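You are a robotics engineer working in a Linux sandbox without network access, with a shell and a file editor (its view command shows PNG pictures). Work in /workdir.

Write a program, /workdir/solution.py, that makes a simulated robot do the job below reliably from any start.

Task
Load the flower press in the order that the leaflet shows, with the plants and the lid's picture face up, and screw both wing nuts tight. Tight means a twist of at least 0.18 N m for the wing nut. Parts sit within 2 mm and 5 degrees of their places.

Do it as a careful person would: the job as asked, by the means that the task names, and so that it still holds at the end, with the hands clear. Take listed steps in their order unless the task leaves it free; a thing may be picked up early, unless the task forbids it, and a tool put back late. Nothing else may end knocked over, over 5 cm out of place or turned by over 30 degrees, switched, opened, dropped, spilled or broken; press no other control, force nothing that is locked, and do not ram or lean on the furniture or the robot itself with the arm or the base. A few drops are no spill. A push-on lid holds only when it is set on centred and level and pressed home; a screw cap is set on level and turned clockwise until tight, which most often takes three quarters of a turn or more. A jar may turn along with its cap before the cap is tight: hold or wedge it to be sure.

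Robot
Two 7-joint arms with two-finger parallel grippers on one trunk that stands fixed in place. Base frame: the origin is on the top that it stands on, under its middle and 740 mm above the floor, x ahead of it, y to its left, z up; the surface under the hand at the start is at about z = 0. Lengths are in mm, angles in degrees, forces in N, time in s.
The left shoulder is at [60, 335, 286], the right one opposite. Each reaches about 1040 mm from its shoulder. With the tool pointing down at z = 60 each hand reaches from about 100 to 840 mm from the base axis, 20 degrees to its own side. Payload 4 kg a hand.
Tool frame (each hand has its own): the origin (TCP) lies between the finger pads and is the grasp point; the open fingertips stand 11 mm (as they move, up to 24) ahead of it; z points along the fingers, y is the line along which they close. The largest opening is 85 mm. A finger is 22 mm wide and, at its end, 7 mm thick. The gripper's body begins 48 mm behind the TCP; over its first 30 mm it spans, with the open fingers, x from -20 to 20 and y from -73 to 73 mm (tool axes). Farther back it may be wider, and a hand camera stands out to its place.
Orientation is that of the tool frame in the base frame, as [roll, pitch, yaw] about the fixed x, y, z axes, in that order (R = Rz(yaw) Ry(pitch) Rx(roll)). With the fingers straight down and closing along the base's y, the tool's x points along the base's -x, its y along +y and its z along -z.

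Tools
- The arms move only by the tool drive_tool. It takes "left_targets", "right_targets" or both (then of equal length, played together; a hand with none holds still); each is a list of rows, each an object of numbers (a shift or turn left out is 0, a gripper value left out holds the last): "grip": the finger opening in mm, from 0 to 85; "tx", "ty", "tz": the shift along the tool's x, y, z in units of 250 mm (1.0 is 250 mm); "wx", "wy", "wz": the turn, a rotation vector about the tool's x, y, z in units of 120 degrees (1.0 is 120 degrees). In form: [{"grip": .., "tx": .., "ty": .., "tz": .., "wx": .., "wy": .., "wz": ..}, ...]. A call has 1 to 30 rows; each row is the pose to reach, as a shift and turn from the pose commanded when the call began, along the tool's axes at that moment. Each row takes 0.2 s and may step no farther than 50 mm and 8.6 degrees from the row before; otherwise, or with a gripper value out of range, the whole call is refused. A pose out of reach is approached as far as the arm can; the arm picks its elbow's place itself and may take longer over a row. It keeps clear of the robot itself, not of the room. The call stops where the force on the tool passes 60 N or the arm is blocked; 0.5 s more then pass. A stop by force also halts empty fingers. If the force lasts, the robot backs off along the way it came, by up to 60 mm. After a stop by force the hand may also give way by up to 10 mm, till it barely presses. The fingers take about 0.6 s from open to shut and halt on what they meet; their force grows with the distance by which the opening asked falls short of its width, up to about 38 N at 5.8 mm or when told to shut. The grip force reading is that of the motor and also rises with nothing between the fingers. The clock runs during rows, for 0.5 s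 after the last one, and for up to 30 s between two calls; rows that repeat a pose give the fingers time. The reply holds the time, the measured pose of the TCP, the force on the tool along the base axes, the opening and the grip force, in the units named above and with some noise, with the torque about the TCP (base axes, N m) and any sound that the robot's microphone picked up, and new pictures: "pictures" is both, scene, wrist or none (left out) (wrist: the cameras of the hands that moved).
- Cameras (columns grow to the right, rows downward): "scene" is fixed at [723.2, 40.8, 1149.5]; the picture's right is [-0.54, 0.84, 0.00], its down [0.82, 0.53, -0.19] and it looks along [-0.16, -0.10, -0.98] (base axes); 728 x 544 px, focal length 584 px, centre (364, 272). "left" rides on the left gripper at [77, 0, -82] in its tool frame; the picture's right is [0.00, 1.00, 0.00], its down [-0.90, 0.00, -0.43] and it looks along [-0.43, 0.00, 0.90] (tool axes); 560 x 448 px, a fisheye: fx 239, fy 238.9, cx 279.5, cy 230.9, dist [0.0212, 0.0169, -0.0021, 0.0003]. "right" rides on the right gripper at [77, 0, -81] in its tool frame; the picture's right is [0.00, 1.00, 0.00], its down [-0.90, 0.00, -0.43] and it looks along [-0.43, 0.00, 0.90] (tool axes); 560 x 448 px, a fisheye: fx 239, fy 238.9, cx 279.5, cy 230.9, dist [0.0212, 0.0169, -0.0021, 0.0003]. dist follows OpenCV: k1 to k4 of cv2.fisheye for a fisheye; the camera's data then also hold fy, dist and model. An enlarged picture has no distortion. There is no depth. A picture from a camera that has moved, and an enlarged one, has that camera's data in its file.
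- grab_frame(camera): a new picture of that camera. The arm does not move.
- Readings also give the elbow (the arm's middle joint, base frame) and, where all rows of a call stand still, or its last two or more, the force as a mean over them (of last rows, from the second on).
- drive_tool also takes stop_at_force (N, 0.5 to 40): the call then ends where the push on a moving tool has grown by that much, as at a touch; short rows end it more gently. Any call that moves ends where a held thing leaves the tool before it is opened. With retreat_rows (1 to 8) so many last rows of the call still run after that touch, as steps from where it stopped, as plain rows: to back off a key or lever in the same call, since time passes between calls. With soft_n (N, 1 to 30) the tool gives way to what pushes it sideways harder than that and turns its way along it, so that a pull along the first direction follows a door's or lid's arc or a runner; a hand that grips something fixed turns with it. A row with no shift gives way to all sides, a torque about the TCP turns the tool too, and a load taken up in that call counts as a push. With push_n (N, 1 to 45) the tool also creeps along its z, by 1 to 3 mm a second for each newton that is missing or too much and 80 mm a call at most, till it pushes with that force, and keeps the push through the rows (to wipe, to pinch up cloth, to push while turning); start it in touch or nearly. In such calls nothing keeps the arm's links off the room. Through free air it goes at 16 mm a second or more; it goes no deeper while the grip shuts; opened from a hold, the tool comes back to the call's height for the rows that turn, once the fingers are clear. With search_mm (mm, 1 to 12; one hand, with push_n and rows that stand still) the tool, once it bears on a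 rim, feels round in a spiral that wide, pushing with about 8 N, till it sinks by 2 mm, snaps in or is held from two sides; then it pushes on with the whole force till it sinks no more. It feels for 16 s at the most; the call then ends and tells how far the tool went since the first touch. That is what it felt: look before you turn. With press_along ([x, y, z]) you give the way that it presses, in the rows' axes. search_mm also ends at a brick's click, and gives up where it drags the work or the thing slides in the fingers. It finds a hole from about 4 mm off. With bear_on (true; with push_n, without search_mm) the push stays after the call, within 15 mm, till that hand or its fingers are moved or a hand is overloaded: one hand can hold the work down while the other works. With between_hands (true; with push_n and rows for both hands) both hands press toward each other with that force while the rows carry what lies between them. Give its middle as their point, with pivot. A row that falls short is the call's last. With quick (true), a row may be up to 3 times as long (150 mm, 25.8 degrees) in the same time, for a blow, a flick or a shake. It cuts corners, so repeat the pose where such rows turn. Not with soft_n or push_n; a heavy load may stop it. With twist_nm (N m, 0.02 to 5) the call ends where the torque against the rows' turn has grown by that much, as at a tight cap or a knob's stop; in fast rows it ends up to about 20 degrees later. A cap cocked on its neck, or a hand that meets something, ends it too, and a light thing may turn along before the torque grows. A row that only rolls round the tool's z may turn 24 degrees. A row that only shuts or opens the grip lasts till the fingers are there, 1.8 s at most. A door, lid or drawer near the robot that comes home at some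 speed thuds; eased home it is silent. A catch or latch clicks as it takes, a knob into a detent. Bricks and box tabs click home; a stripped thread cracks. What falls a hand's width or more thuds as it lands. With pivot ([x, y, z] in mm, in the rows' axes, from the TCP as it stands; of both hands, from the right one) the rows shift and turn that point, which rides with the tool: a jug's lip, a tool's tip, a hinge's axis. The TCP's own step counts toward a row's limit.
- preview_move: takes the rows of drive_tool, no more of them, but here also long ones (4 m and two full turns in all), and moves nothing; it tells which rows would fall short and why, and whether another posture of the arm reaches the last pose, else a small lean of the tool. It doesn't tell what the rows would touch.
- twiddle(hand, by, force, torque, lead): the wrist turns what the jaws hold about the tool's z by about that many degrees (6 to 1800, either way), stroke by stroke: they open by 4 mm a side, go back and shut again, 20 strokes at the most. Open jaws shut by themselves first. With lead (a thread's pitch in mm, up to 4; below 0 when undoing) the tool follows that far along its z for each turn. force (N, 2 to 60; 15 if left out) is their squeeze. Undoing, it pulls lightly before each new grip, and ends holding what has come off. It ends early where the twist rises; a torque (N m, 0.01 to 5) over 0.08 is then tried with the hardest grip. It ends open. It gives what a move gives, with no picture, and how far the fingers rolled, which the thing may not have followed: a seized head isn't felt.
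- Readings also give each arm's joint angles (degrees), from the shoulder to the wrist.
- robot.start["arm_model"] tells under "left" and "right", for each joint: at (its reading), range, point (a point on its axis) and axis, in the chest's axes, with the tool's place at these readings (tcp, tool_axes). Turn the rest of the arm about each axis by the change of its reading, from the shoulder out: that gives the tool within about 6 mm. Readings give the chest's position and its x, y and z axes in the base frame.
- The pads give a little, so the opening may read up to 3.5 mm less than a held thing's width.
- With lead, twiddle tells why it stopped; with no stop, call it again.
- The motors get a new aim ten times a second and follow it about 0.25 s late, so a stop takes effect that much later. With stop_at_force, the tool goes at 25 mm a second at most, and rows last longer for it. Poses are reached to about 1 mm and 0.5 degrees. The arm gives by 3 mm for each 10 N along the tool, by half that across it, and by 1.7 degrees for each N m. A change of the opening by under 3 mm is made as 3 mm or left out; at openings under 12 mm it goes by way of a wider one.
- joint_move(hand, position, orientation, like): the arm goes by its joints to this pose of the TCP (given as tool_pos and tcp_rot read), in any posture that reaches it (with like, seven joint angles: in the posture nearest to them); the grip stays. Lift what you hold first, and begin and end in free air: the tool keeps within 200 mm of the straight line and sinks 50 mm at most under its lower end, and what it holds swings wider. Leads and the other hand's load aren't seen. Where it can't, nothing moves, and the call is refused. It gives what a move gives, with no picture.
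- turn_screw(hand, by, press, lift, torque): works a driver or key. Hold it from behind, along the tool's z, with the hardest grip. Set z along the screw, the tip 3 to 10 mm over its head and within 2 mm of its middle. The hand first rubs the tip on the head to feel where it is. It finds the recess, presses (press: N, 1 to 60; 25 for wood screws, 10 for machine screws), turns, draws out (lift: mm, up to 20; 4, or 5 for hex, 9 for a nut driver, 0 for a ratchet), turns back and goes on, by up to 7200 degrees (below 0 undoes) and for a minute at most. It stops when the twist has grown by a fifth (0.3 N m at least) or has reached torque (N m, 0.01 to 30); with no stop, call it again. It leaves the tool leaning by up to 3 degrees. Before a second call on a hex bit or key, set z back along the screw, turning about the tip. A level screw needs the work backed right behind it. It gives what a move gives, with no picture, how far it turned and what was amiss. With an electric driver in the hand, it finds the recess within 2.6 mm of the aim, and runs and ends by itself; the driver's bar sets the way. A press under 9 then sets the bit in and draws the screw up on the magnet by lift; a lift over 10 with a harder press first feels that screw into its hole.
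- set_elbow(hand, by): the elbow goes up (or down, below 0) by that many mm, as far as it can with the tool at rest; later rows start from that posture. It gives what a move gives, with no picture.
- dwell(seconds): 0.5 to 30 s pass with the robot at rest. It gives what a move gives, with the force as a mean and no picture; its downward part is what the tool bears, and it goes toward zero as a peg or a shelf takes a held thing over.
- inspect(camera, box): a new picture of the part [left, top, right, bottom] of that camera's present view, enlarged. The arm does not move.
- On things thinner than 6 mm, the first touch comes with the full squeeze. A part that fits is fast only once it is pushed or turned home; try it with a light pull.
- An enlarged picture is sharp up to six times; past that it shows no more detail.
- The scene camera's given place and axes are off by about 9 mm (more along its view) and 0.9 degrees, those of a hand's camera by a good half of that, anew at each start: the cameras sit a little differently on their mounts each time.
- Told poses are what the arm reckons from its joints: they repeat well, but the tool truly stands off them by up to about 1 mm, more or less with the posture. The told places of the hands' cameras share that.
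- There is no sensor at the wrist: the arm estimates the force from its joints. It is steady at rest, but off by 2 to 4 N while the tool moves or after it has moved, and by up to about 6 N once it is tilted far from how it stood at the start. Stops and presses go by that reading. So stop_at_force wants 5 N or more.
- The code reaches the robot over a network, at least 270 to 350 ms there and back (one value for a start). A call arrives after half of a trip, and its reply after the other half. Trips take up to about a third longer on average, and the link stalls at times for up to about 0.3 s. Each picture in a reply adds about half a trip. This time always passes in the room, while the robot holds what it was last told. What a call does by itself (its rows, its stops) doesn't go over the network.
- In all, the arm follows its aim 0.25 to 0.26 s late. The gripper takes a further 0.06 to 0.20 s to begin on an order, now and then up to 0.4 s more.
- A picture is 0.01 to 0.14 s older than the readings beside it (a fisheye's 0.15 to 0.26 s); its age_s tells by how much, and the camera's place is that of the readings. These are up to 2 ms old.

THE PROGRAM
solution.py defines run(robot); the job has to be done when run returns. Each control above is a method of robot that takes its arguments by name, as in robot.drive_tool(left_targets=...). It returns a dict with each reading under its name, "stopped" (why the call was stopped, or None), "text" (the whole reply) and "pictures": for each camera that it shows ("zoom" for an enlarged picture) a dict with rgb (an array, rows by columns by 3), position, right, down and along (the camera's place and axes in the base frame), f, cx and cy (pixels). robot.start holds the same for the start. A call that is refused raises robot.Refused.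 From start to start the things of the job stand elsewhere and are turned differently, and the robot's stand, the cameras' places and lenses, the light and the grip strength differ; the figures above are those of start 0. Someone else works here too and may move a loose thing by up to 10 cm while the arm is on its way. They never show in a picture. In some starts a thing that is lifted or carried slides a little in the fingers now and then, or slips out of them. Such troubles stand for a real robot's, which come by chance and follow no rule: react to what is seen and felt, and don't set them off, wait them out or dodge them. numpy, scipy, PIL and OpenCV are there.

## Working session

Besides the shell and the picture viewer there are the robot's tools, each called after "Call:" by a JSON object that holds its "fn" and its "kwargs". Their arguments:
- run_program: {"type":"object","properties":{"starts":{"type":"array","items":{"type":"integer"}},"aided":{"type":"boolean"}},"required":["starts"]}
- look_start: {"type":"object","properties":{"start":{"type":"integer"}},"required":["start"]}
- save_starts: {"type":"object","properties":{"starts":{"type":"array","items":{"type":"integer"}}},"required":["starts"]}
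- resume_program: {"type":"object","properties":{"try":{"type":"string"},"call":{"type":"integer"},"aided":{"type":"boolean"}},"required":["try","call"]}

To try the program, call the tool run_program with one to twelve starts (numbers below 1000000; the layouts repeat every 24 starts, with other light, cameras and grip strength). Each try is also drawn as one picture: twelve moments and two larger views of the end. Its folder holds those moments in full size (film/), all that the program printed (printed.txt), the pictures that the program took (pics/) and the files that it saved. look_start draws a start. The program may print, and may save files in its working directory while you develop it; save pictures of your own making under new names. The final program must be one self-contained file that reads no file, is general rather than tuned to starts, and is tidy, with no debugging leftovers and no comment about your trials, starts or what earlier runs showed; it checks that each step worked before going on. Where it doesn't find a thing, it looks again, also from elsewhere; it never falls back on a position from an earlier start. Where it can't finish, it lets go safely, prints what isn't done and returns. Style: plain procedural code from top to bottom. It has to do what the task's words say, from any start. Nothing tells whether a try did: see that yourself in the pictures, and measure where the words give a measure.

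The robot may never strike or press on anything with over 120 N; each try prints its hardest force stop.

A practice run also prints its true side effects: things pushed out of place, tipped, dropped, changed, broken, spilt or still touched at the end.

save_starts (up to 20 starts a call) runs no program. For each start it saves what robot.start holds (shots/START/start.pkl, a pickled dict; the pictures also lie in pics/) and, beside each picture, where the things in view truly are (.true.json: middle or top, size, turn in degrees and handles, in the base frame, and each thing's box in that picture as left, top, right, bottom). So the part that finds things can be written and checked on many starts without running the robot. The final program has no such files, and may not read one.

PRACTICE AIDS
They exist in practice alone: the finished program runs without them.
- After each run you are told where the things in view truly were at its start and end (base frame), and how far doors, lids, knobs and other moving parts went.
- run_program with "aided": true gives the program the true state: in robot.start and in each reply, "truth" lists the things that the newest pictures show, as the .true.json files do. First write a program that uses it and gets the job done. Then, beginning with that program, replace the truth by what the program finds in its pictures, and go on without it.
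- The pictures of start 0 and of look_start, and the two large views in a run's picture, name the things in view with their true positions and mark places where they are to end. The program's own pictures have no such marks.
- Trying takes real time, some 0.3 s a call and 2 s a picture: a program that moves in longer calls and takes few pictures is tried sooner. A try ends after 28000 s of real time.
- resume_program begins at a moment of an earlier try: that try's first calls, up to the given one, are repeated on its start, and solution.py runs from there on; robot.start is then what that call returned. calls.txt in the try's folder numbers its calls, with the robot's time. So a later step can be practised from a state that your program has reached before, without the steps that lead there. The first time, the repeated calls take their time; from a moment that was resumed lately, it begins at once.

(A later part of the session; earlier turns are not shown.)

```bash
cd /workdir && cat parts/70_stack* parts/90_run* tmp/shim.py tmp/e8.py
```

```text
# ---------------------------------------------------------------- stacking the plates

def hand_for(position):
    return "left" if position[1] > state["press"][0][1] else "right"


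def fingertip_corners(opening):
    """The corners of both fingertips in the tool's frame."""
    return np.array([[x, side * (opening / 2 + y), tip_reach(opening)]
                     for side in (1, -1) for x in (-11, 11) for y in (0, 7)])


def side_gaps(plate, along):
    """The free room beside each long edge of a plate, where a finger would go down at that place."""
    gaps = np.array([60.0, 60.0])
    others = [(other["pose"], 0.0) for other in state["plates"]]
    # The press stands tall, so it has to leave room for the fingers' links too.
    others.append(((at_height(state["press"][0], stack_height()), state["press"][1]), 28.0))
    grid = np.array([[x, y, 0] for x in np.linspace(-98, 98, 99) for y in np.linspace(-27, 27, 10)])
    for other, margin in others:
        x, y, z = local(plate, place(other, grid)).T
        near = (np.abs(x - along) < 15 + margin / 3) & (z > -9)
        beneath = margin == 0 and np.any(near & (np.abs(y) < 20))
        if flat_gap(other[0], plate[0]) > 30 and not beneath:
            for k, side in enumerate((1, -1)):
                gaps[k] = min(gaps[k], np.min(side * y[near & (side * y > 0)] - PLATE[1] / 2 - margin, initial=60))
    return gaps


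def on_block(plate, kind):
    level = abs(plate[0][2] - THICK[kind] - BLOCK_TOP) < 2.5 and lean(plate[1][:, 2]) < 4
    return level and flat_gap(plate[0], state["press"][0]) > 100


def bite(tool, plate):
    """How far the shallower of the two fingers reaches below a plate's face."""
    return -local(plate, place(tool, fingertip_corners(PLATE[1])[::2]))[:, 2].reshape(2, 2).min(axis=1).max()


def best_option(options):
    """The cheapest of options that begin with a cost and a grasp; one that is like a grasp that missed costs more."""
    def cost(option):
        position, axes = option[1]
        unlike = [np.sum((position - other[0]) ** 2) / 150 + 10 * np.sum(np.cross(axes[:, 1], other[1][:, 1]) ** 2)
                  for other in state["missed"]]
        return option[0] + 3 * np.exp(-np.array(unlike)).sum()

    return min(options, key=cost)[1:] if options else None


def plate_grasp(hand, plate, kind):
    """The best way to take a plate across its width, with the room that it leaves the fingers; or None."""
    depth = THICK[kind] + (3.0 if on_block(plate, kind) else -1.5 if kind == "lid" else -1.0)
    slope = 90 - lean(plate[1][:, 1])
    options = []
    for along in (-8, 0, -16, 10, -24, 20, -32, 30):
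        for way in (1, -1):
            room = side_gaps(plate, way * along).min()
            for pitch, roll in product((0, 6, 12, 18, 24), (slope / 2, 0) if abs(slope) > 6 else (0,)):
                axes = plate[1] @ turn(-roll * X) @ down(90 - 90 * way) @ turn(-pitch * Y)
                grasp = (place(plate, [way * along, -tip_reach(PLATE[1]) * axes[:, 2] @ plate[1][:, 1], 0]), axes)
                grasp = (grasp[0] + (bite(grasp, plate) - depth) * plate[1][:, 2], axes)
                yaw = yaw_of(hand, axes)
                if wrist_span(hand, grasp) > 256 and -115 < yaw < 170:
                    cost = abs(along + 8) / 12 + pitch / 6 + abs(yaw - 60) / 120 + (max(0, 14 - room) if room > 10.5 else 6)
                    options.append((cost - 0.3 * (roll != 0), grasp, room))
    return best_option(options)


def backed_off(pose, by):
    return pose[0] - by * pose[1][:, 2], pose[1]


def close_look(hand, plate):
    """Hover over a plate and measure it afresh. Gives its pose, or None if it isn't there."""
    kind, pose = plate["kind"], plate["pose"]
    for _ in range(3):
        plan = plate_grasp(hand, pose, kind)
        remember(None, pose)
        if plan is None:
            return None
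        travel(hand, raised(plan[0], 60), 110, grip=66)
        view = look(hand)
        keep("hover", view, pose)
        found = None
        for seen in plates_in([view], pose[0], 130, {round(pose[0][2] / 7) * 7, 21, 7}, [pose]):
            if found is None:
                close = zoom(hand, seen[0], 40)
                what = kind_in(close, seen)
                keep("kind", close, seen, what)
                found = seen if what == kind and not part_of_press(what, seen) else None
            for other in state["plates"]:
                if flat_gap(other["pose"][0], seen[0]) < 12:
                    other["pose"] = seen
        if found is None:
            return None
        found, support = fit_plate([view], found, kind, (2, 1))
        say("close", kind, found[0], heading(found[1][:, 0]), lean(found[1][:, 2]), support)
        steady = flat_gap(found[0], pose[0]) < 10 and abs(found[1][:, 0] @ pose[1][:, 0]) > 0.99
        pose = found
        remember(kind, pose)
        if steady:
            return pose
    return None


def drag(hand, point, shift):
    """Press the shut fingertips on a plate at a point, and slide it along with them."""
    yaw = wrap(yaw_of(hand, down(heading(shift))) - 45, 180) + 45
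    touch = (point + tip_reach(0) * Z, facing(hand, yaw))
    travel(hand, raised(touch, 45), 100, grip=0)
    move(hand, raised(touch, 20), step=10)
    move(hand, raised(touch, -20), step=2, stop_at_force=5)
    start = state["aim"][hand]
    say("drag", point, shift, start[0] - touch[0])
    move(hand, start, (start[0] + shift, start[1]), step=1.5, push_n=7)
    state["aim"][hand] = state["pose"][hand]
    move(hand, raised(state["aim"][hand], 60), step=10)


def leaning(hand, angle):
    """The tool's axes at the hand's end of the press, shutting across it and leaning away from the other end."""
    return down(heading(-end_for(hand) * state["press"][1][:, 0])) @ turn(angle * Y)


def shift_press(shift):
    """Slide the press sideways by its bolts, with one hand on each."""
    park(HANDS[1])
    for hand in HANDS:
        if sight_bolt(hand, 110):
            state["holding"] = hand
            grasp = backed_off((at_height(bolt_tip(end_for(hand)), 49), leaning(hand, 28)), tip_reach(6))
            travel(hand, raised(grasp, 22), 110, grip=20)
            move(hand, grasp, step=4, stop_at_force=6)
            set_grip(hand, 0)
    if all(holds(hand, 5.5) for hand in HANDS):
        before = state["pose"][hand][0]
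        rows = {hand + "_targets": [row_to(aim, pose) for pose in between(aim, (aim[0] + shift, aim[1]), 3)]
                for hand, aim in state["aim"].items()}
        stopped = note(state["robot"].drive_tool(**rows, stop_at_force=20))["stopped"]
        state["aim"] = {hand: state["pose"][hand] if stopped else (aim[0] + shift, aim[1])
                        for hand, aim in state["aim"].items()}
        moved = at_height(state["pose"][hand][0] - before, 0)
        say("shifted", shift, moved)
        state["press"], state["shifted"] = (state["press"][0] + moved, state["press"][1]), state["shifted"] + moved
    state["holding"] = None
    for hand in HANDS:
        let_go(hand, 20, 50)


def make_room(hand, pose, kind):
    """Part a plate from a neighbour that leaves no room for a finger. One that leans on the press won't slide."""
    gaps = side_gaps(pose, 0)
    away = unit(at_height(pose[1][:, 1], 0)) * np.sign(gaps[0] - gaps[1])
    along, across, _ = local(state["press"], pose[0])
    if lean(pose[1][:, 2]) > 9 and abs(along) < 120 and abs(across) < 75:
        shift_press(-30 * np.sign(across) * state["press"][1][:, 1])
        look_for_fallen(hand, kind, pose[0])
    elif on_block(pose, kind):
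        distance = np.clip(min(14.5 - gaps.min(), np.ptp(gaps) / 2 + 1), 3, 8)
        drag(hand, pose[0] - distance / 2 * away, distance * away)
    else:
        drag(hand, pose[0], np.clip(min(18 - gaps.min(), np.ptp(gaps) / 2 + 1), 3, 44) * away)


def covered_side(hand):
    """The long side of the press against which something lies, as a direction; or None."""
    for side in (1, -1) if sight_bolt(hand, 130) else ():
        strip = compose(state["press"], (53 * side * Y - 11 * Z, np.eye(3)))
        travel(hand, camera_over(hand, strip[0], facing(hand, 90), 150), 130, grip=85)
        view = look(hand)
        keep("beside", view, strip)
        covered = np.mean(~is_mat(plane_view(view, strip, (60, 10), 1.0)[0]))
        say("beside", side, covered)
        if covered > 0.6:
            return side * state["press"][1][:, 1]
    return None


def holds(hand, width, margin=2.0):
    return abs(state["width"][hand] - width) < margin


def gripping(hand):
    return state["squeeze"][hand] > 5 and state["width"][hand] > 2


def let_go(hand, opening, rise=45.0):
    set_grip(hand, opening)
    move(hand, raised(state["aim"][hand], 8), raised(state["aim"][hand], rise), step=20)


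def reach_down(hand, grasp, touch):
    """Line up over a grasp and advance to it along the fingers; with touch, on to the ground."""
    settle(hand, backed_off(grasp, 16), 0.65, 3)
    move(hand, backed_off(state["aim"][hand], -16 - 5 * touch), step=4, stop_at_force=6)


def pick_plate(hand, pose, kind, attempt):
    """Take a plate. Gives its pose in the tool's frame, or None."""
    plan = plate_grasp(hand, pose, kind)
    if plan is None:
        return None
    grasp, room = plan
    say("grasp", grasp[0], yaw_of(hand, grasp[1]), lean(-grasp[1][:, 2]), room)
    if room < 10.5 and attempt % 4 < 3:
        make_room(hand, pose, kind)
        return None
    opening = PLATE[1] + np.clip(room - 7, 4, 11)
    travel(hand, backed_off(grasp, 22), grasp[0][2] + 58, grip=opening, step=20)
    reach_down(hand, grasp, kind != "lid" and not on_block(pose, kind))
    view = look(hand)
    seen, support = fit_plate([view], pose, kind, (3, 1.5, 0.8))
    keep("between", view, seen)
    say("between", bite(state["pose"][hand], seen), seen[0] - pose[0], support)
    if support > 0.55 and bite(state["pose"][hand], seen) > 0:
        held = compose(invert(state["pose"][hand]), seen)
        set_grip(hand, 0 if kind == "lid" else PLATE[1] - 4)
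        if holds(hand, PLATE[1] + 0.3):
            remember(None, pose)
            state["taken from"] = state["aim"][hand]
            move(hand, raised(state["aim"][hand], 12), step=6)
            return held[0] * [1, 0, 1], held[1] if held[1][0, 0] > 0 else held[1] @ turn(180 * Z)
    say("MISSED", state["width"][hand])
    state["missed"].append(grasp)
    let_go(hand, opening, 60)
    return None


def put_back(hand):
    """Set what the hand holds, if anything, down where it came from."""
    if gripping(hand):
        opening = state["width"][hand] + 9
        if travel(hand, raised(state["taken from"], 15), 100):
            move(hand, state["taken from"], step=3, stop_at_force=6)
        let_go(hand, opening, 60)


def measure_held(hand, held, kind, closely):
    """Where a plate sits in the fingers now, in the tool's frame, or None if it can't be made out."""
    view = look(hand)
    tool = tool_pose(view)
    best, support = fit_plate([view], compose(tool, held), kind, (5, 3, 1.5, 0.8))
    if support < 0.7:
        for pitch in (0, -5, 5, -10, 10, -17, 17):
            for shift in (0, -10, 10):
                guess = compose(tool, compose((held[0] + shift * X, turn(pitch * Y)), (np.zeros(3), held[1])))
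                pose, share = fit_plate([view], guess, kind, (8, 4, 2, 0.8))
                if share > support and abs(local(tool, pose[0])[1]) < 4:
                    best, support = pose, share
    views = [view]
    if closely and support > 0.5:
        views = [zoom(hand, place(best, x * X), 38) for x in (75, -80)]
        best, support = fit_plate(views, best, kind, (1.5, 0.8, 0.5))
    held = compose(invert(tool), best)
    keep("held", [view] + views[:2 * closely], best)
    say("held", kind, held[0], turn_of(held[1] @ turn(180 * X)), support)
    return held if support > 0.5 else None


def over_press(held, top, way):
    """The tool pose that puts a held plate over the bolts, with its face at that height."""
    press = state["press"]
    axes = press[1] if way @ press[1][:, 0] > 0 else press[1] @ turn(180 * Z)
    return compose((at_height(press[0], top), axes), invert(held))


def thread_plate(hand, held, kind):
    """Lower a held plate over both bolts and let it go on the stack."""
    way = facing(hand, 90)[:, 0] * np.sign(held[1][0, 0])
    for _ in range(5):
        carry = over_press(held, BOLT_TOP + THICK[kind] + 14, way)
        if not gripping(hand) or not measure_press(hand, carry[1], carry[0][2], 48):
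            return False
        held = measure_held(hand, held, kind, True)
        if held is None:
            return False
        ready = over_press(held, BOLT_TOP + THICK[kind] + 3, way)
        move(hand, raised(ready, 9), step=20)
        settle(hand, ready, 0.5)
        entered = move(hand, raised(state["aim"][hand], -11), step=2.5, stop_at_force=6)
        if not gripping(hand):
            return False
        now = measure_held(hand, held, kind, False)
        say("entered", entered)
        if entered and now is not None:
            ends = place(compose(state["pose"][hand], now), [BOLT_X * X, -BOLT_X * X])
            say("ends", ends[:, 2] - THICK[kind])
            if ends[:, 2].max() - THICK[kind] < BOLT_TOP - 4.5:
                lowest = min(place(state["pose"][hand], fingertip_corners(PLATE[1]))[:, 2].min() - 0.8,
                             ends[:, 2].mean() - THICK[kind])
                move(hand, raised(state["aim"][hand], stack_height() + 0.3 - lowest), step=5, stop_at_force=6)
                let_go(hand, 64, 105 - state["aim"][hand][0][2])
                return True
        held = now or held
        move(hand, raised(state["aim"][hand], 30), step=8)
    return False


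def plate_seated(hand, kind):
    """Whether that plate shows on top of the stack, with both bolts standing clear."""
    top = (at_height(state["press"][0], stack_height() + THICK[kind]), state["press"][1])
    close = zoom(hand, top[0], 40)
    keep("seated", [close], top)
    say("seated", kind, kind_in(close, top))
    return kind_in(close, top) == kind and all(find_bolt(hand, bolt_tip(end)) is not None for end in (-1, 1))


def lies_in_place(pose, kind):
    press = state["press"]
    return (flat_gap(pose[0], press[0]) < 3.5 and abs(pose[1][:, 0] @ press[1][:, 0]) > 0.999
            and abs(pose[0][2] - stack_height() - THICK[kind]) < 2.5 and lean(pose[1][:, 2]) < 3)


def loose_plate(kind, hand, near):
    """The loose plate of that kind that is nearest to a place; looks round if none is known."""
    stations = [(side, x, y * SIDE[side]) for x, y in ((470, 290), (330, 330), (600, 290), (520, 60))
                for side in (hand, OTHER[hand])]
    for station in [None] + stations:
        if station is not None:
            survey_plates(*station)
        plates = [plate for plate in state["plates"] if plate["kind"] == kind]
        if plates:
            return min(plates, key=lambda plate: flat_gap(plate["pose"][0], near))
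    return None


def look_for_fallen(hand, kind, near):
    """List the plates afresh round the place where one was lost."""
    state["plates"] = []
    survey_plates(hand, *near[:2], (5, 20, 35, 50, 64))
    if not any(plate["kind"] == kind and flat_gap(plate["pose"][0], near) < 130 for plate in state["plates"]):
        side = covered_side(hand)
        if side is not None:
            shift_press(-30 * side)
            survey_plates(hand, *(state["press"][0] + 80 * side + 50 * X)[:2])


def add_plate(kind):
    """Put the next plate on the stack, trying again after a miss or a slip."""
    if np.linalg.norm(state["shifted"]) > 45:
        shift_press(-60 * unit(state["shifted"]))
    near = state["press"][0] + 250 * SIDE[state["busy"]] * Y
    for attempt in range(20):
        plate = loose_plate(kind, state["busy"], near)
        if plate is None:
            return False
        near = plate["pose"][0]
        hand = state["busy"] = hand_for(plate["pose"][0])
        park(OTHER[hand])
        pose = close_look(hand, plate)
        if pose is not None:
            if lies_in_place(pose, kind) and plate_seated(hand, kind):
                remember(None, pose)
                return True
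            held = pick_plate(hand, pose, kind, attempt)
            if held is None:
                continue
            if thread_plate(hand, held, kind) and plate_seated(hand, kind):
                return True
            say("FAILED to thread", kind)
            put_back(hand)
            near = state["pose"][hand][0]
        look_for_fallen(hand, kind, near)
    return False

# ---------------------------------------------------------------- the job

def begin(robot):
    state.clear()
    state.update(robot=robot, pose={}, width={}, squeeze={}, moment={}, joints={}, lens={}, seat={})
    state.update(mount={hand: np.zeros(6) for hand in HANDS}, models={kind: part_model(kind) for kind in MIDDLE})
    state.update(plates=[], stack=[], fitted={kind: [] for kind in MIDDLE}, missed=[], busy="right", holding=None)
    state["shifted"] = np.zeros(3)
    note(robot.start)
    state["aim"] = dict(state["pose"])
    for hand in HANDS:
        state["lens"][hand] = make_view(robot.start["pictures"][hand], hand)
        state["seat"][hand] = compose(invert(state["pose"][hand]), state["lens"][hand]["told"])


def do_job(todo):
    """Go through the leaflet's steps till one fails, and strike those that are done off the list."""
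    if not all(calibrate(hand) for hand in HANDS):
        return
    for kind in ORDER:
        if not add_plate(kind):
            return
        state["stack"].append(kind)
        todo.pop(0)
    for kind, add in (("washer", add_washer), ("nut", add_nut)):
        for hand in HANDS:
            if not add(hand):
                return
            state["fitted"][kind].append(end_for(hand))
            say("DONE", kind, hand)
            todo.pop(0)
    if check_nut(HANDS[0]):
        todo.pop(0)


def clear_hands():
    """Set down what is still held and take both hands away."""
    release_press()
    for hand in HANDS:
        put_back(hand)
        park(hand)


def run(robot):
    todo = ORDER + [f"{hand} {kind}" for kind in MIDDLE for hand in HANDS] + ["last check of the left nut"]
    begin(robot)
    try:
        do_job(todo)
    except (robot.Refused, ValueError) as error:
        say(traceback.format_exc())
        print("Stopped:", error)
    clear_hands()
    say("END", todo)
    print("Not done: " + ", ".join(todo) + "." if todo else "The press is loaded and both wing nuts are tight.")

# ---- dev shim
import pickle, traceback
np.set_printoptions(suppress=True, linewidth=200, precision=2)
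_LOG = []
_KEEP = []
def say(*a):
    a = [round(float(x), 2) if isinstance(x, (float, np.floating)) else x for x in a]
    _LOG.append('[%d %.0fs] ' % (_N[0], _N[1]) + ' '.join(str(x) for x in a))
_N = [0, 0.0]
def keep(tag, *things):
    def small(t):
        if isinstance(t, dict) and 'rgb' in t:
            return dict(t, rgb=cv2.imencode('.png', t['rgb'].astype(np.uint8))[1])
        if isinstance(t, list): return [small(u) for u in t]
        return t
    _KEEP.append((tag, _N[0], {h: m.copy() for h, m in state['mount'].items()}, [small(t) for t in things]))
class _Spy:
    def __init__(s, r): s._r = r; s.start = r.start; s.Refused = r.Refused
    def __getattr__(s, name):
        f = getattr(s._r, name)
        def g(**kw):
            r = f(**kw); _N[0] += 1
            if 'time_s' in r: _N[1] = r['time_s']
            if 'truth' in r: state['truth'] = r['truth']
            if 'left_tool_pos' in r:
                hs = [h for h in HANDS if h + '_targets' in kw or kw.get('hand') == h] or HANDS
                extra = {k: v for k, v in kw.items() if not k.endswith('_targets')}
                for h in hs:
                    _LOG.append('   #%d %s %s %s %s F%s M%s w%s/%s J%s %s %s' % (_N[0], name[:5], h[0], r[h + '_tool_pos'], r[h + '_tcp_rot'], r[h + '_force'], r[h + '_moment'], r[h + '_gripper_width'], r[h + '_finger_force'], [int(round(a)) for a in r[h + '_joint angles']], extra or '', r['stopped'] or ''))
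                odd = [l for l in r['text'].split('\n') if not l.startswith(('left_', 'right_', 'chest', 'time_s', 'left joints allow', 'right joints allow'))]
                if odd: _LOG.append('   TEXT ' + ' | '.join(odd))
            return r
        return g
_run = run
def run(robot):
    try:
        _run(_Spy(robot))
    except Exception:
        _LOG.append(traceback.format_exc()); print(traceback.format_exc()[-600:])
    open('log.txt', 'w').write('\n'.join(_LOG) + '\n')
    pickle.dump((state.get('seat'), _KEEP), open('keep.pkl', 'wb'))

# ---- experiment: drop things on purpose, no running down
DROP = {"plate": 0.4, "washer": 0.5, "nut": 0.5}
_D = {"budget": None, "order": {}, "count": {}, "rng": None, "kind": "plate"}
class _Dropper:
    def __init__(s, r): s._r = r; s.start = r.start; s.Refused = r.Refused
    def __getattr__(s, name): return getattr(s._r, name)
    def drive_tool(s, **kw):
        hand = [h for h in HANDS if h + '_targets' in kw][0]
        rows = kw[hand + '_targets']
        for r in rows:
            if 'grip' in r: _D['order'][hand] = r['grip']
        if _D['budget'] is not None and hand == _D['hand'] and gripping(hand) and len(kw) == 1 and 'grip' not in rows[0]:
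            P = np.array([[0, 0, 0]] + [[r.get(k, 0) * 250 for k in ('tx', 'ty', 'tz')] for r in rows])
            d = np.cumsum(np.linalg.norm(np.diff(P, axis=0), axis=1))
            if d[-1] > _D['budget']:
                k = int(np.argmax(d > _D['budget'])); _D['budget'] = None
                w = min(state['width'][hand] + 14, 85)
                rows = rows[:k] + [dict(r, grip=w) for r in (rows[k:k + 2])]
                s._r.drive_tool(**{hand + '_targets': rows})
                r = dict(s._r.drive_tool(**{hand + '_targets': [{'grip': _D['order'][hand]}] * 2}))
                r['stopped'] = 'the held thing left the tool'
                say('DROP', _D['kind'], r[hand + '_tool_pos'])
                return r
            _D['budget'] -= d[-1]
        return s._r.drive_tool(**kw)
def _arm(hand, kind, span):
    key = (kind, len(state['stack']), hand if kind != 'plate' else '')
    _D['budget'] = None
    if _D['rng'].random() < DROP[kind] and _D['count'].get(key, 0) < 2:
        _D['count'][key] = _D['count'].get(key, 0) + 1
        _D.update(budget=_D['rng'].uniform(250, 720), hand=hand, kind=kind)
_pick_plate, _take_part, _begin, _hold = pick_plate, take_part, begin, hold_press
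def pick_plate(hand, *a):
    _D['budget'] = None
    r = _pick_plate(hand, *a)
    if r is not None: _arm(hand, 'plate', 620)
    return r
def take_part(hand, kind, pose, *a, **k):
    _D['budget'] = None
    r = _take_part(hand, kind, pose, *a, **k)
    if r is not None: _arm(hand, kind, 70 + 1.3 * flat_gap(pose[0], bolt_tip(end_for(hand))))
    return r
def begin(robot):
    _D['rng'] = np.random.default_rng(int(robot.start['left_tool_pos'][0] * 10 + robot.start['right_tool_pos'][0] * 1000))
    _begin(_Dropper(robot))
def tighten(hand):
    return nut_on_bolt(hand) is not None
def check_nut(hand):
    return True
def add_washer(hand):
    return False
```

```bash
cd /workdir && cat parts/72_small* parts/74_grasp*
```

```text
# ---------------------------------------------------------------- finding washers and nuts
# Their frames have the origin in the middle of the foot and z along the hole; a nut's x runs along its wings.

def part_model(kind):
    """A washer or nut as convex solids (outward normals with distances) and points along its sharp edges."""
    radius, height = (HUB_R, HUB_H) if kind == "nut" else (WASHER_R, WASHER_H)
    solids = [(np.vstack([ring(np.zeros(3), 1.0, 16)[0], Z, -Z]), np.r_[np.full(16, radius), height, 0])]
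    lines = [ring(z * Z, r, int(4.8 * r)) for z in (0, height) for r in (radius, 4.1)]
    if kind == "nut":
        corners = np.array([[x, WING_Y, z] for x, z in WING])
        runs = np.roll(corners, -1, axis=0) - corners
        normals = unit(np.cross(Y, runs))
        distances = np.r_[(normals * corners).sum(axis=1), WING_Y, WING_Y]
        solids += [(np.vstack([normals * [side, 1, 1], Y, -Y]), distances) for side in (1, -1)]
        for corner, run in zip(corners, runs):
            count = int(np.linalg.norm(run) / 1.3) + 1
            points = corner + (np.arange(count)[:, None] + 0.5) / count * run
            for mirror in ((1, 1, 1), (1, -1, 1), (-1, 1, 1), (-1, -1, 1)):
                lines.append((points * mirror, np.tile(unit(run) * mirror, (count, 1))))
    return {"solids": solids, "radius": radius, "height": height,
            "points": np.vstack([line[0] for line in lines]), "tangents": np.vstack([line[1] for line in lines])}


def part_edges(kind, view, pose):
    """The points and tangents of the edges that a view shows of a part, in the part's frame."""
    model, eye = state["models"][kind], local(pose, camera_pose(view)[0])
    flanks = np.array([side * model["radius"] * unit(np.cross(Z, eye)) + z * Z
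                       for side in (1, -1) for z in np.arange(1, model["height"], 1.2)])
    points = np.vstack([model["points"], flanks])
    tangents = np.vstack([model["tangents"], np.tile(Z, (len(flanks), 1))])
    visible = np.ones(len(points), bool)
    for normals, distances in model["solids"]:
        room, rate = distances - 0.1 - points @ normals.T, (eye - points) @ normals.T
        reach = room / np.where(np.abs(rate) < 1e-9, 1e-9, rate)
        visible &= np.where(rate < 0, reach, 0).max(axis=1, initial=0) >= np.where(rate >= 0, reach, 1).min(axis=1)
    return points[visible], tangents[visible]


def middle_of(kind, pose):
    return place(pose, MIDDLE[kind] * Z)


def shrunk(view, point, scale):
    """An enlarged picture brought to about that many pixels for each mm at a point."""
    factor = min(1.0, scale * np.linalg.norm(point - camera_pose(view)[0]) / view["f"][0])
    size = np.round(np.array(view["rgb"].shape[1::-1]) * factor).astype(int)
    factor = size / view["rgb"].shape[1::-1]
    rgb = cv2.resize(view["rgb"], size.tolist(), interpolation=cv2.INTER_AREA)
    return dict(view, rgb=rgb, f=view["f"] * factor, c=(view["c"] + 0.5) * factor - 0.5)


def attitudes(kind, upright):
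    """The ways in which a part may stand and, unless it is known to be upright, lie or lean."""
    if kind == "washer":
        return [np.eye(3)] + [turn(yaw * Z) @ turn(tilt * X) for yaw in range(0, 360, 30) for tilt in (15, 30, 45)]
    lying = [turn(yaw * Z) @ turn(tilt * X) @ turn(roll * Z) for yaw in range(0, 360, 12)
             for tilt in (55, 75, 92, 112, 130) for roll in (-18, 0, 18)]
    rolled = [turn(yaw * Z) @ turn(tilt * X) @ turn(roll * Z) for yaw in range(0, 360, 15)
              for tilt in (70, 92, 114) for roll in (-60, -38, 38, 60, 90)]
    steep = [turn(yaw * Z) @ turn(tilt * X) @ turn(roll * Z) for yaw in range(0, 360, 30)
             for tilt in (28, 155) for roll in range(0, 180, 20)]
    return [turn(yaw * Z) for yaw in range(0, 180, 6)] + ([] if upright else lying + rolled + steep)


def guess_parts(kind, views, centre, reach, rises, upright):
    """Slide a part over the pictures in every attitude. Gives scores and poses, the best first."""
    views = [shrunk(view, centre, 2.0) for view in views]
    maps = [np.array([cv2.GaussianBlur(cv2.dilate(layer, np.ones((2, 2))), (0, 0), 0.7) for layer in edge_maps(view, 0.7)])
            for view in views]
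    steps = np.arange(-reach, reach + 0.1, 0.6)
    places = centre + np.stack(np.meshgrid(steps, steps, rises), axis=-1).reshape(-1, len(rises), 3)
    shifts = [(project(view, places) - project(view, centre)).astype(np.float32) for view in views]
    found = []
    for axes in attitudes(kind, upright):
        pose, total = (centre - MIDDLE[kind] * axes[:, 2], axes), 0
        for view, layers, shift in zip(views, maps, shifts):
            points, tangents = part_edges(kind, view, pose)
            span = int(np.abs(shift).max()) + 1
            total = total + sample(shift_scores(view, layers, place(pose, points), tangents @ axes.T, span), shift + span)
        best = np.unravel_index(np.argmax(total), total.shape)
        found.append((total[best] / len(views), (pose[0] + places[best] - centre, axes)))
    return sorted(found, key=lambda item: -item[0])


def part_match(kind, view, pose):
    """How clearly a picture shows edges where a part in that pose has them (0 to 1)."""
    view = shrunk(view, pose[0], 4.0)
    points, tangents = part_edges(kind, view, pose)
    shown = ~behind_gripper(view, place(pose, points))
    if shown.sum() < 15:
        return 0.0
    scores = shift_scores(view, edge_maps(view, 0.8), place(pose, points[shown]), tangents[shown] @ pose[1].T, 1, True)
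    return float(scores.max())


def fit_part(kind, views, pose, reaches=(1.8, 1.2, 0.8, 0.5), spread=(5, 5, 5, 20, 20, 20), frame=np.eye(3)):
    """Fit a part's edges to pictures; spread bounds its shift and turn in a frame. Gives its pose and its match."""
    middle = (middle_of(kind, pose), pose[1])
    scales = [view["f"][0] / np.linalg.norm(middle[0] - camera_pose(view)[0]) for view in views]
    step = np.zeros(6 + 2 * len(views))

    def pose_at(x):
        return compose(nudge(middle, np.r_[frame @ x[:3], frame @ x[3:6]]), (-MIDDLE[kind] * Z, np.eye(3)))

    def slipped(x):
        """Each picture may be off by a little, as the arm is."""
        return [dict(view, c=view["c"] + scale * slip) for view, scale, slip in zip(views, scales, x[6:].reshape(-1, 2))]

    def residuals(x):
        errors = [misfit(dict(edges, view=view), pose_at(x), 0.0) / edges["scale"] for edges, view in zip(found, slipped(x))]
        return np.r_[np.arcsinh(np.concatenate(errors) / 0.2), x[:6] / spread, (x[:6] / spread) ** 2, x[6:] / VIEW_SLIP]

    for reach in reaches:
        found, pose = [], pose_at(step)
        for view in slipped(step):
            points, tangents = part_edges(kind, view, pose)
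            pixels, across, scale, _, good = find_edges(view, place(pose, points), tangents @ pose[1].T, reach, 1.0)
            found.append({"points": points[good], "pixels": pixels[good], "across": across[good], "scale": scale[good]})
        if sum(len(edges["points"]) for edges in found) < 15:
            return pose, 0.0
        step = least_squares(residuals, step, loss="soft_l1", x_scale=np.r_[1, 1, 1, 5, 5, 5, np.ones(len(step) - 6)],
                             max_nfev=12).x
    pose = pose_at(step)
    match = float(np.mean([part_match(kind, view, pose) for view in slipped(step)]))
    middle = middle_of(kind, pose)
    rates = np.vstack([(project(view, middle + frame.T) - project(view, middle)).T / scale for view, scale in zip(views, scales)])
    shift = np.linalg.solve(rates.T @ rates + np.diag((0.1 / np.array(spread[:3])) ** 2), rates.T @ step[6:])
    return (pose[0] + frame @ shift, pose[1]), match


def part_in(kind, views, centre, reach, rises, upright=False):
    """The pose of the part that enlarged pictures of one place show, and how well it matches."""
    fits, tried = [], []
    for _, pose in guess_parts(kind, views, centre, reach, rises, upright):
        if len(fits) < 5 and all(pose_gap(pose, other)[0] > 4 or pose_gap(pose, other)[1] > 20 for other in tried):
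            tried.append(pose)
            fits.append(fit_part(kind, views, pose))
    pose = max(fits, key=lambda fit: fit[1])[0]
    if len(views) > 1:
        axes = turn(heading(pose[1][:, 0]) * Z) if lean(pose[1][:, 2]) < 12 else pose[1]
        fits += [fit_part(kind, views, (pose[0] + rise * Z, axes), (1.2, 0.8, 0.5)) for rise in (-1.2, 0, 1.2)]
    return max(fits, key=lambda fit: fit[1])


def clutter(view, centre, size):
    """Places where a picture shows edges of all directions, as a small part has them; the clearest first."""
    rgb, seen, points = plane_view(view, (at_height(centre, 12), np.eye(3)), size, 1.0)
    seen = cv2.erode((seen & ~behind_gripper(view, points)).astype(np.uint8), np.ones((21, 21)))
    maps = edge_maps({"rgb": 60 * np.log(rgb + 25)}, 0.8)
    strength = [cv2.GaussianBlur(np.maximum(layer - 0.15, 0), (0, 0), 7) for layer in maps]
    score = np.sort(strength, axis=0)[:4].mean(axis=0) * seen
    rows, columns = np.nonzero((score > 0.02) & (score == cv2.dilate(score, np.ones((21, 21)))))
    return points[rows, columns][np.argsort(-score[rows, columns])]


def over_lid(point, margin=0.0):
    x, y, _ = local(state["press"], point)
    return abs(x) < PLATE[0] / 2 + margin and abs(y) < PLATE[1] / 2 + margin


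def is_fitted(kind, point):
    return any(flat_gap(point, bolt_tip(end)) < 24 for end in state["fitted"][kind])


def measure_part(hand, kind, centre):
    """Look at a part closely from four sides. Gives its pose and the pictures, or None."""
    axes = facing(hand, 90)
    z = 105 if over_lid(centre, 130) else 78
    for _ in range(2):
        views = []
        for x, y in ((0, 0), (15, 65), (15, -65), (70, 0)):
            travel(hand, camera_over(hand, centre + axes @ [x, y, 0], axes, z), z, grip=85)
            views.append(zoom(hand, centre, 36))
        pose, match = part_in(kind, views, centre, 9, np.arange(-10.5, 10.6, 1.5))
        keep("part", views, pose, kind)
        say("part", kind, middle_of(kind, pose), lean(pose[1][:, 2]), 90 - lean(pose[1][:, 0]), match)
        if match > 0.4:
            return None if is_fitted(kind, pose[0]) else (pose, views)
        pose, match = part_in(kind, views[:1], centre, 16, [0.0])
        if match < 0.36:
            break
        centre = middle_of(kind, pose)
    return None


def spot_part(hand, kind, x, y):
    """Look down from a height and try the likely places round there. Gives what measure_part gives."""
    travel(hand, (np.array([max(x + 40, 400), y, 165.0]), facing(hand, 165)), 130, grip=85)
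    view = look(hand)
    keep("spot", view)
    eye, places, on_lid = camera_pose(view)[0], [], []
    for point in clutter(view, np.array([x, y, 0]), (300, 380)):
        high = eye + (point - eye) * (eye[2] - LID_TOP - 5) / (eye[2] - point[2])
        if over_lid(high):
            on_lid.append(high)
        elif point[0] > 335 or abs(point[1]) > 290:
            places.append(point)
    likely = []
    for point in places[:5] + on_lid[:6] + places[5:8]:
        if not is_fitted(kind, point):
            close = zoom(hand, point, 36)
            pose, match = part_in(kind, [close], point, 12, [0.0])
            keep("try", close, pose, kind)
            say("  try", kind, point, match)
            if match > 0.36:
                likely.append((match, at_height(middle_of(kind, pose), point[2])))
            if match > 0.5:
                break
    for _, centre in sorted(likely, key=lambda item: -item[0])[:3]:
        found = measure_part(hand, kind, centre)
        if found is not None:
            return found
    return None


def find_part(hand, kind, near):
    """A loose washer or nut: first where it was last seen, then over the hand's side of the table."""
    park(OTHER[hand])
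    stations = [(x, y * SIDE[hand]) for x, y in ((520, 400), (380, 420), (630, 400), (540, 200), (400, 170),
                                                 (500, 0), (620, 0), (500, 540), (500, -150))]
    for x, y in ([] if near is None else [near[:2]]) + stations:
        found = spot_part(hand, kind, x, y)
        if found is not None:
            return found
    return None


# ---------------------------------------------------------------- taking washers and nuts

def ground_round(kind, pose, views):
    """Heights on a 1 mm grid round a loose part: the mat where any picture shows it, else the board."""
    centre, mat = at_height(middle_of(kind, pose), 0), False
    for view in views:
        rgb, seen, _ = plane_view(view, (centre, np.eye(3)), (100, 100), 1.0)
        mat = mat | (cv2.medianBlur(is_mat(rgb).astype(np.uint8), 3) > 0) & seen
    disc = cv2.getStructuringElement(cv2.MORPH_ELLIPSE, (17, 17) if kind == "nut" else (25, 25))
    heights = BOARD_TOP * cv2.morphologyEx((~mat).astype(np.uint8), cv2.MORPH_OPEN, disc)
    lowest = place(pose, state["models"][kind]["points"])[:, 2].min()
    floor = min((0, BOARD_TOP, BLOCK_TOP, LID_TOP), key=lambda level: abs(level - lowest))
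    return centre, cv2.dilate(np.maximum(heights, floor), np.ones((3, 3)))


def height_under(points, ground):
    """The height of the ground, or of the loaded press, under each point."""
    cells = np.clip(np.round(points[..., :2] - ground[0][:2]).astype(int) + 50, 0, 100)
    x, y, _ = np.moveaxis(local(state["press"], points), -1, 0)
    off_bolt = np.hypot(np.abs(x) - BOLT_X, y)
    off_base = np.maximum(np.abs(x) - BASE[0] / 2, np.abs(y) - BASE[1] / 2)
    nut = (off_bolt < 19) & np.isin(np.sign(x), state["fitted"]["nut"])
    press = np.select([nut, off_bolt < 5, off_bolt < 11, off_base < -2, off_base < 1],
                      [NUT_SEAT + 20, BOLT_TOP, LID_TOP + WASHER_H, LID_TOP, BASE_TOP])
    return np.maximum(ground[1][cells[..., 0], cells[..., 1]], press)


def gripper_points(width):
    """Points under the fingers, their links, the body and the camera, as the hand shuts on a thing that wide."""
    half, tip = width / 2, tip_reach(width)
    fingers = [[x, side * (half + y), tip - z] for x in np.linspace(-11.5, 11.5, 7) for side in (1, -1)
               for y, z in ((1, 0), (4, 0), (7.5, 0), (11, 0), (15, 12), (19, 26))]
    links = [[x, y * (half + 40), tip - 34] for x in (-20, 0, 20) for y in np.linspace(-1, 1, 9)]
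    body = [[x, y, -48] for x in (-20, 20) for y in (-73, -50, 50, 73)]
    camera = [[x, y, -60] for x in (60, 100) for y in (-22, 22)]
    return np.array(fingers + links + body + camera)


def deepest(point, axes, width, ground, most):
    """The grasp with the fingertips as far past a point as the ground lets them go, and how far that is."""
    depths = np.arange(most - 22, most + 0.1, 0.5)
    places = point + np.outer(depths - tip_reach(width), axes[:, 2])
    points = places[:, None] + gripper_points(width) @ axes.T
    clear = np.cumprod((points[..., 2] > height_under(points, ground) + 0.2).all(axis=1)).sum()
    return (places[max(clear - 1, 0)], axes), depths[max(clear - 1, 0)]


def check_part(hand, kind, pose):
    """See a part again from just over it, its height being known. Gives the same pose back if it is hidden."""
    middle = middle_of(kind, pose)
    view = zoom(hand, middle, 30)
    points, tangents = part_edges(kind, view, pose)
    shift = best_shift(view, place(pose, points), tangents @ pose[1].T, middle, 7)[0] - middle
    seen, match = fit_part(kind, [view], (pose[0] + shift, pose[1]), (1.2, 0.8, 0.5), (3, 3, 0.1, 1, 1, 5))
    keep("check", view, seen, kind)
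    say("check", kind, seen[0] - pose[0], match)
    return seen if match > 0.4 else pose


def take_part(hand, kind, pose, grasp, width, touch, give=3.2):
    """Reach a grasp that was planned for a part's pose and lift the part. Gives its pose in the tool, or None."""
    travel(hand, backed_off(grasp, 45), 105 if over_lid(pose[0], 130) else 78, grip=width + 8)
    move(hand, backed_off(grasp, 24), step=15)
    seen = check_part(hand, kind, pose)
    grasp = (grasp[0] + at_height(middle_of(kind, seen) - middle_of(kind, pose), 0), grasp[1])
    reach_down(hand, grasp, touch)
    held = compose(invert(state["pose"][hand]), seen)
    say("reached", local(grasp, state["pose"][hand][0]))
    if pose_gap(grasp, state["pose"][hand])[0] < 9 and width - give < set_grip(hand, 0) < width + 2.5:
        state["taken from"], shut = state["aim"][hand], state["width"][hand]
        move(hand, raised(state["aim"][hand], 14), step=5)
        if holds(hand, shut, 3) or (state["width"][hand] > 8 and gripping(hand)):
            return held[0] - middle_of(kind, held) * Y, held[1]
        # The part has sprung out, and the fingers may have shut on a bolt or a peg instead.
        move(hand, raised(state["taken from"], 3), step=3, stop_at_force=5)
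    say("MISSED", state["width"][hand], width)
    set_grip(hand, width + 8)
    state["missed"].append(grasp)
    move(hand, backed_off(state["aim"][hand], 50), step=15)
    return None


def carry_in(hand):
    """Bring a held part from the hand's side of the table to the press, low so that it can't fall far."""
    gate = camera_over(hand, bolt_tip(end_for(hand)), facing(hand, 90), 66)
    if SIDE[hand] * (state["aim"][hand][0][1] - gate[0][1]) > 0:
        travel(hand, gate, 66, step=30)


def held_part(hand, kind, held):
    """Where a part sits in the fingers now, in the tool's frame, or None if it can't be made out."""
    if not gripping(hand):
        return None
    tool = state["pose"][hand]
    view = zoom(hand, middle_of(kind, compose(tool, held)), 26)
    hinge = middle_of(kind, held)
    reaches = (1.6, 1.0, 0.6, 0.4)
    best, most = fit_part(kind, [view], compose(tool, held), reaches, (1, 1, 0.1, 0.5, 0.5, 8), tool[1])
    say("  firm", most)
    for count, (x, z, pitch) in enumerate(product((0, -3, 3), (0, 3), (0, -14, 14))):
        if count == 1 and most > 0.5:
            break
        guess = compose((hinge + [x, 0, z], turn(pitch * Y)), (held[0] - hinge, held[1]))
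        pose, match = fit_part(kind, [view], compose(tool, guess), reaches, (3, 1, 1.5, 4, 15, 8), tool[1])
        if match > most + 0.03:
            best, most = pose, match
    keep("inhand", view, best, kind)
    now = compose(invert(tool), best)
    say("inhand", kind, now[0], now[0] - held[0], turn_of(now[1] @ held[1].T), most)
    return now if most > 0.33 else None
```

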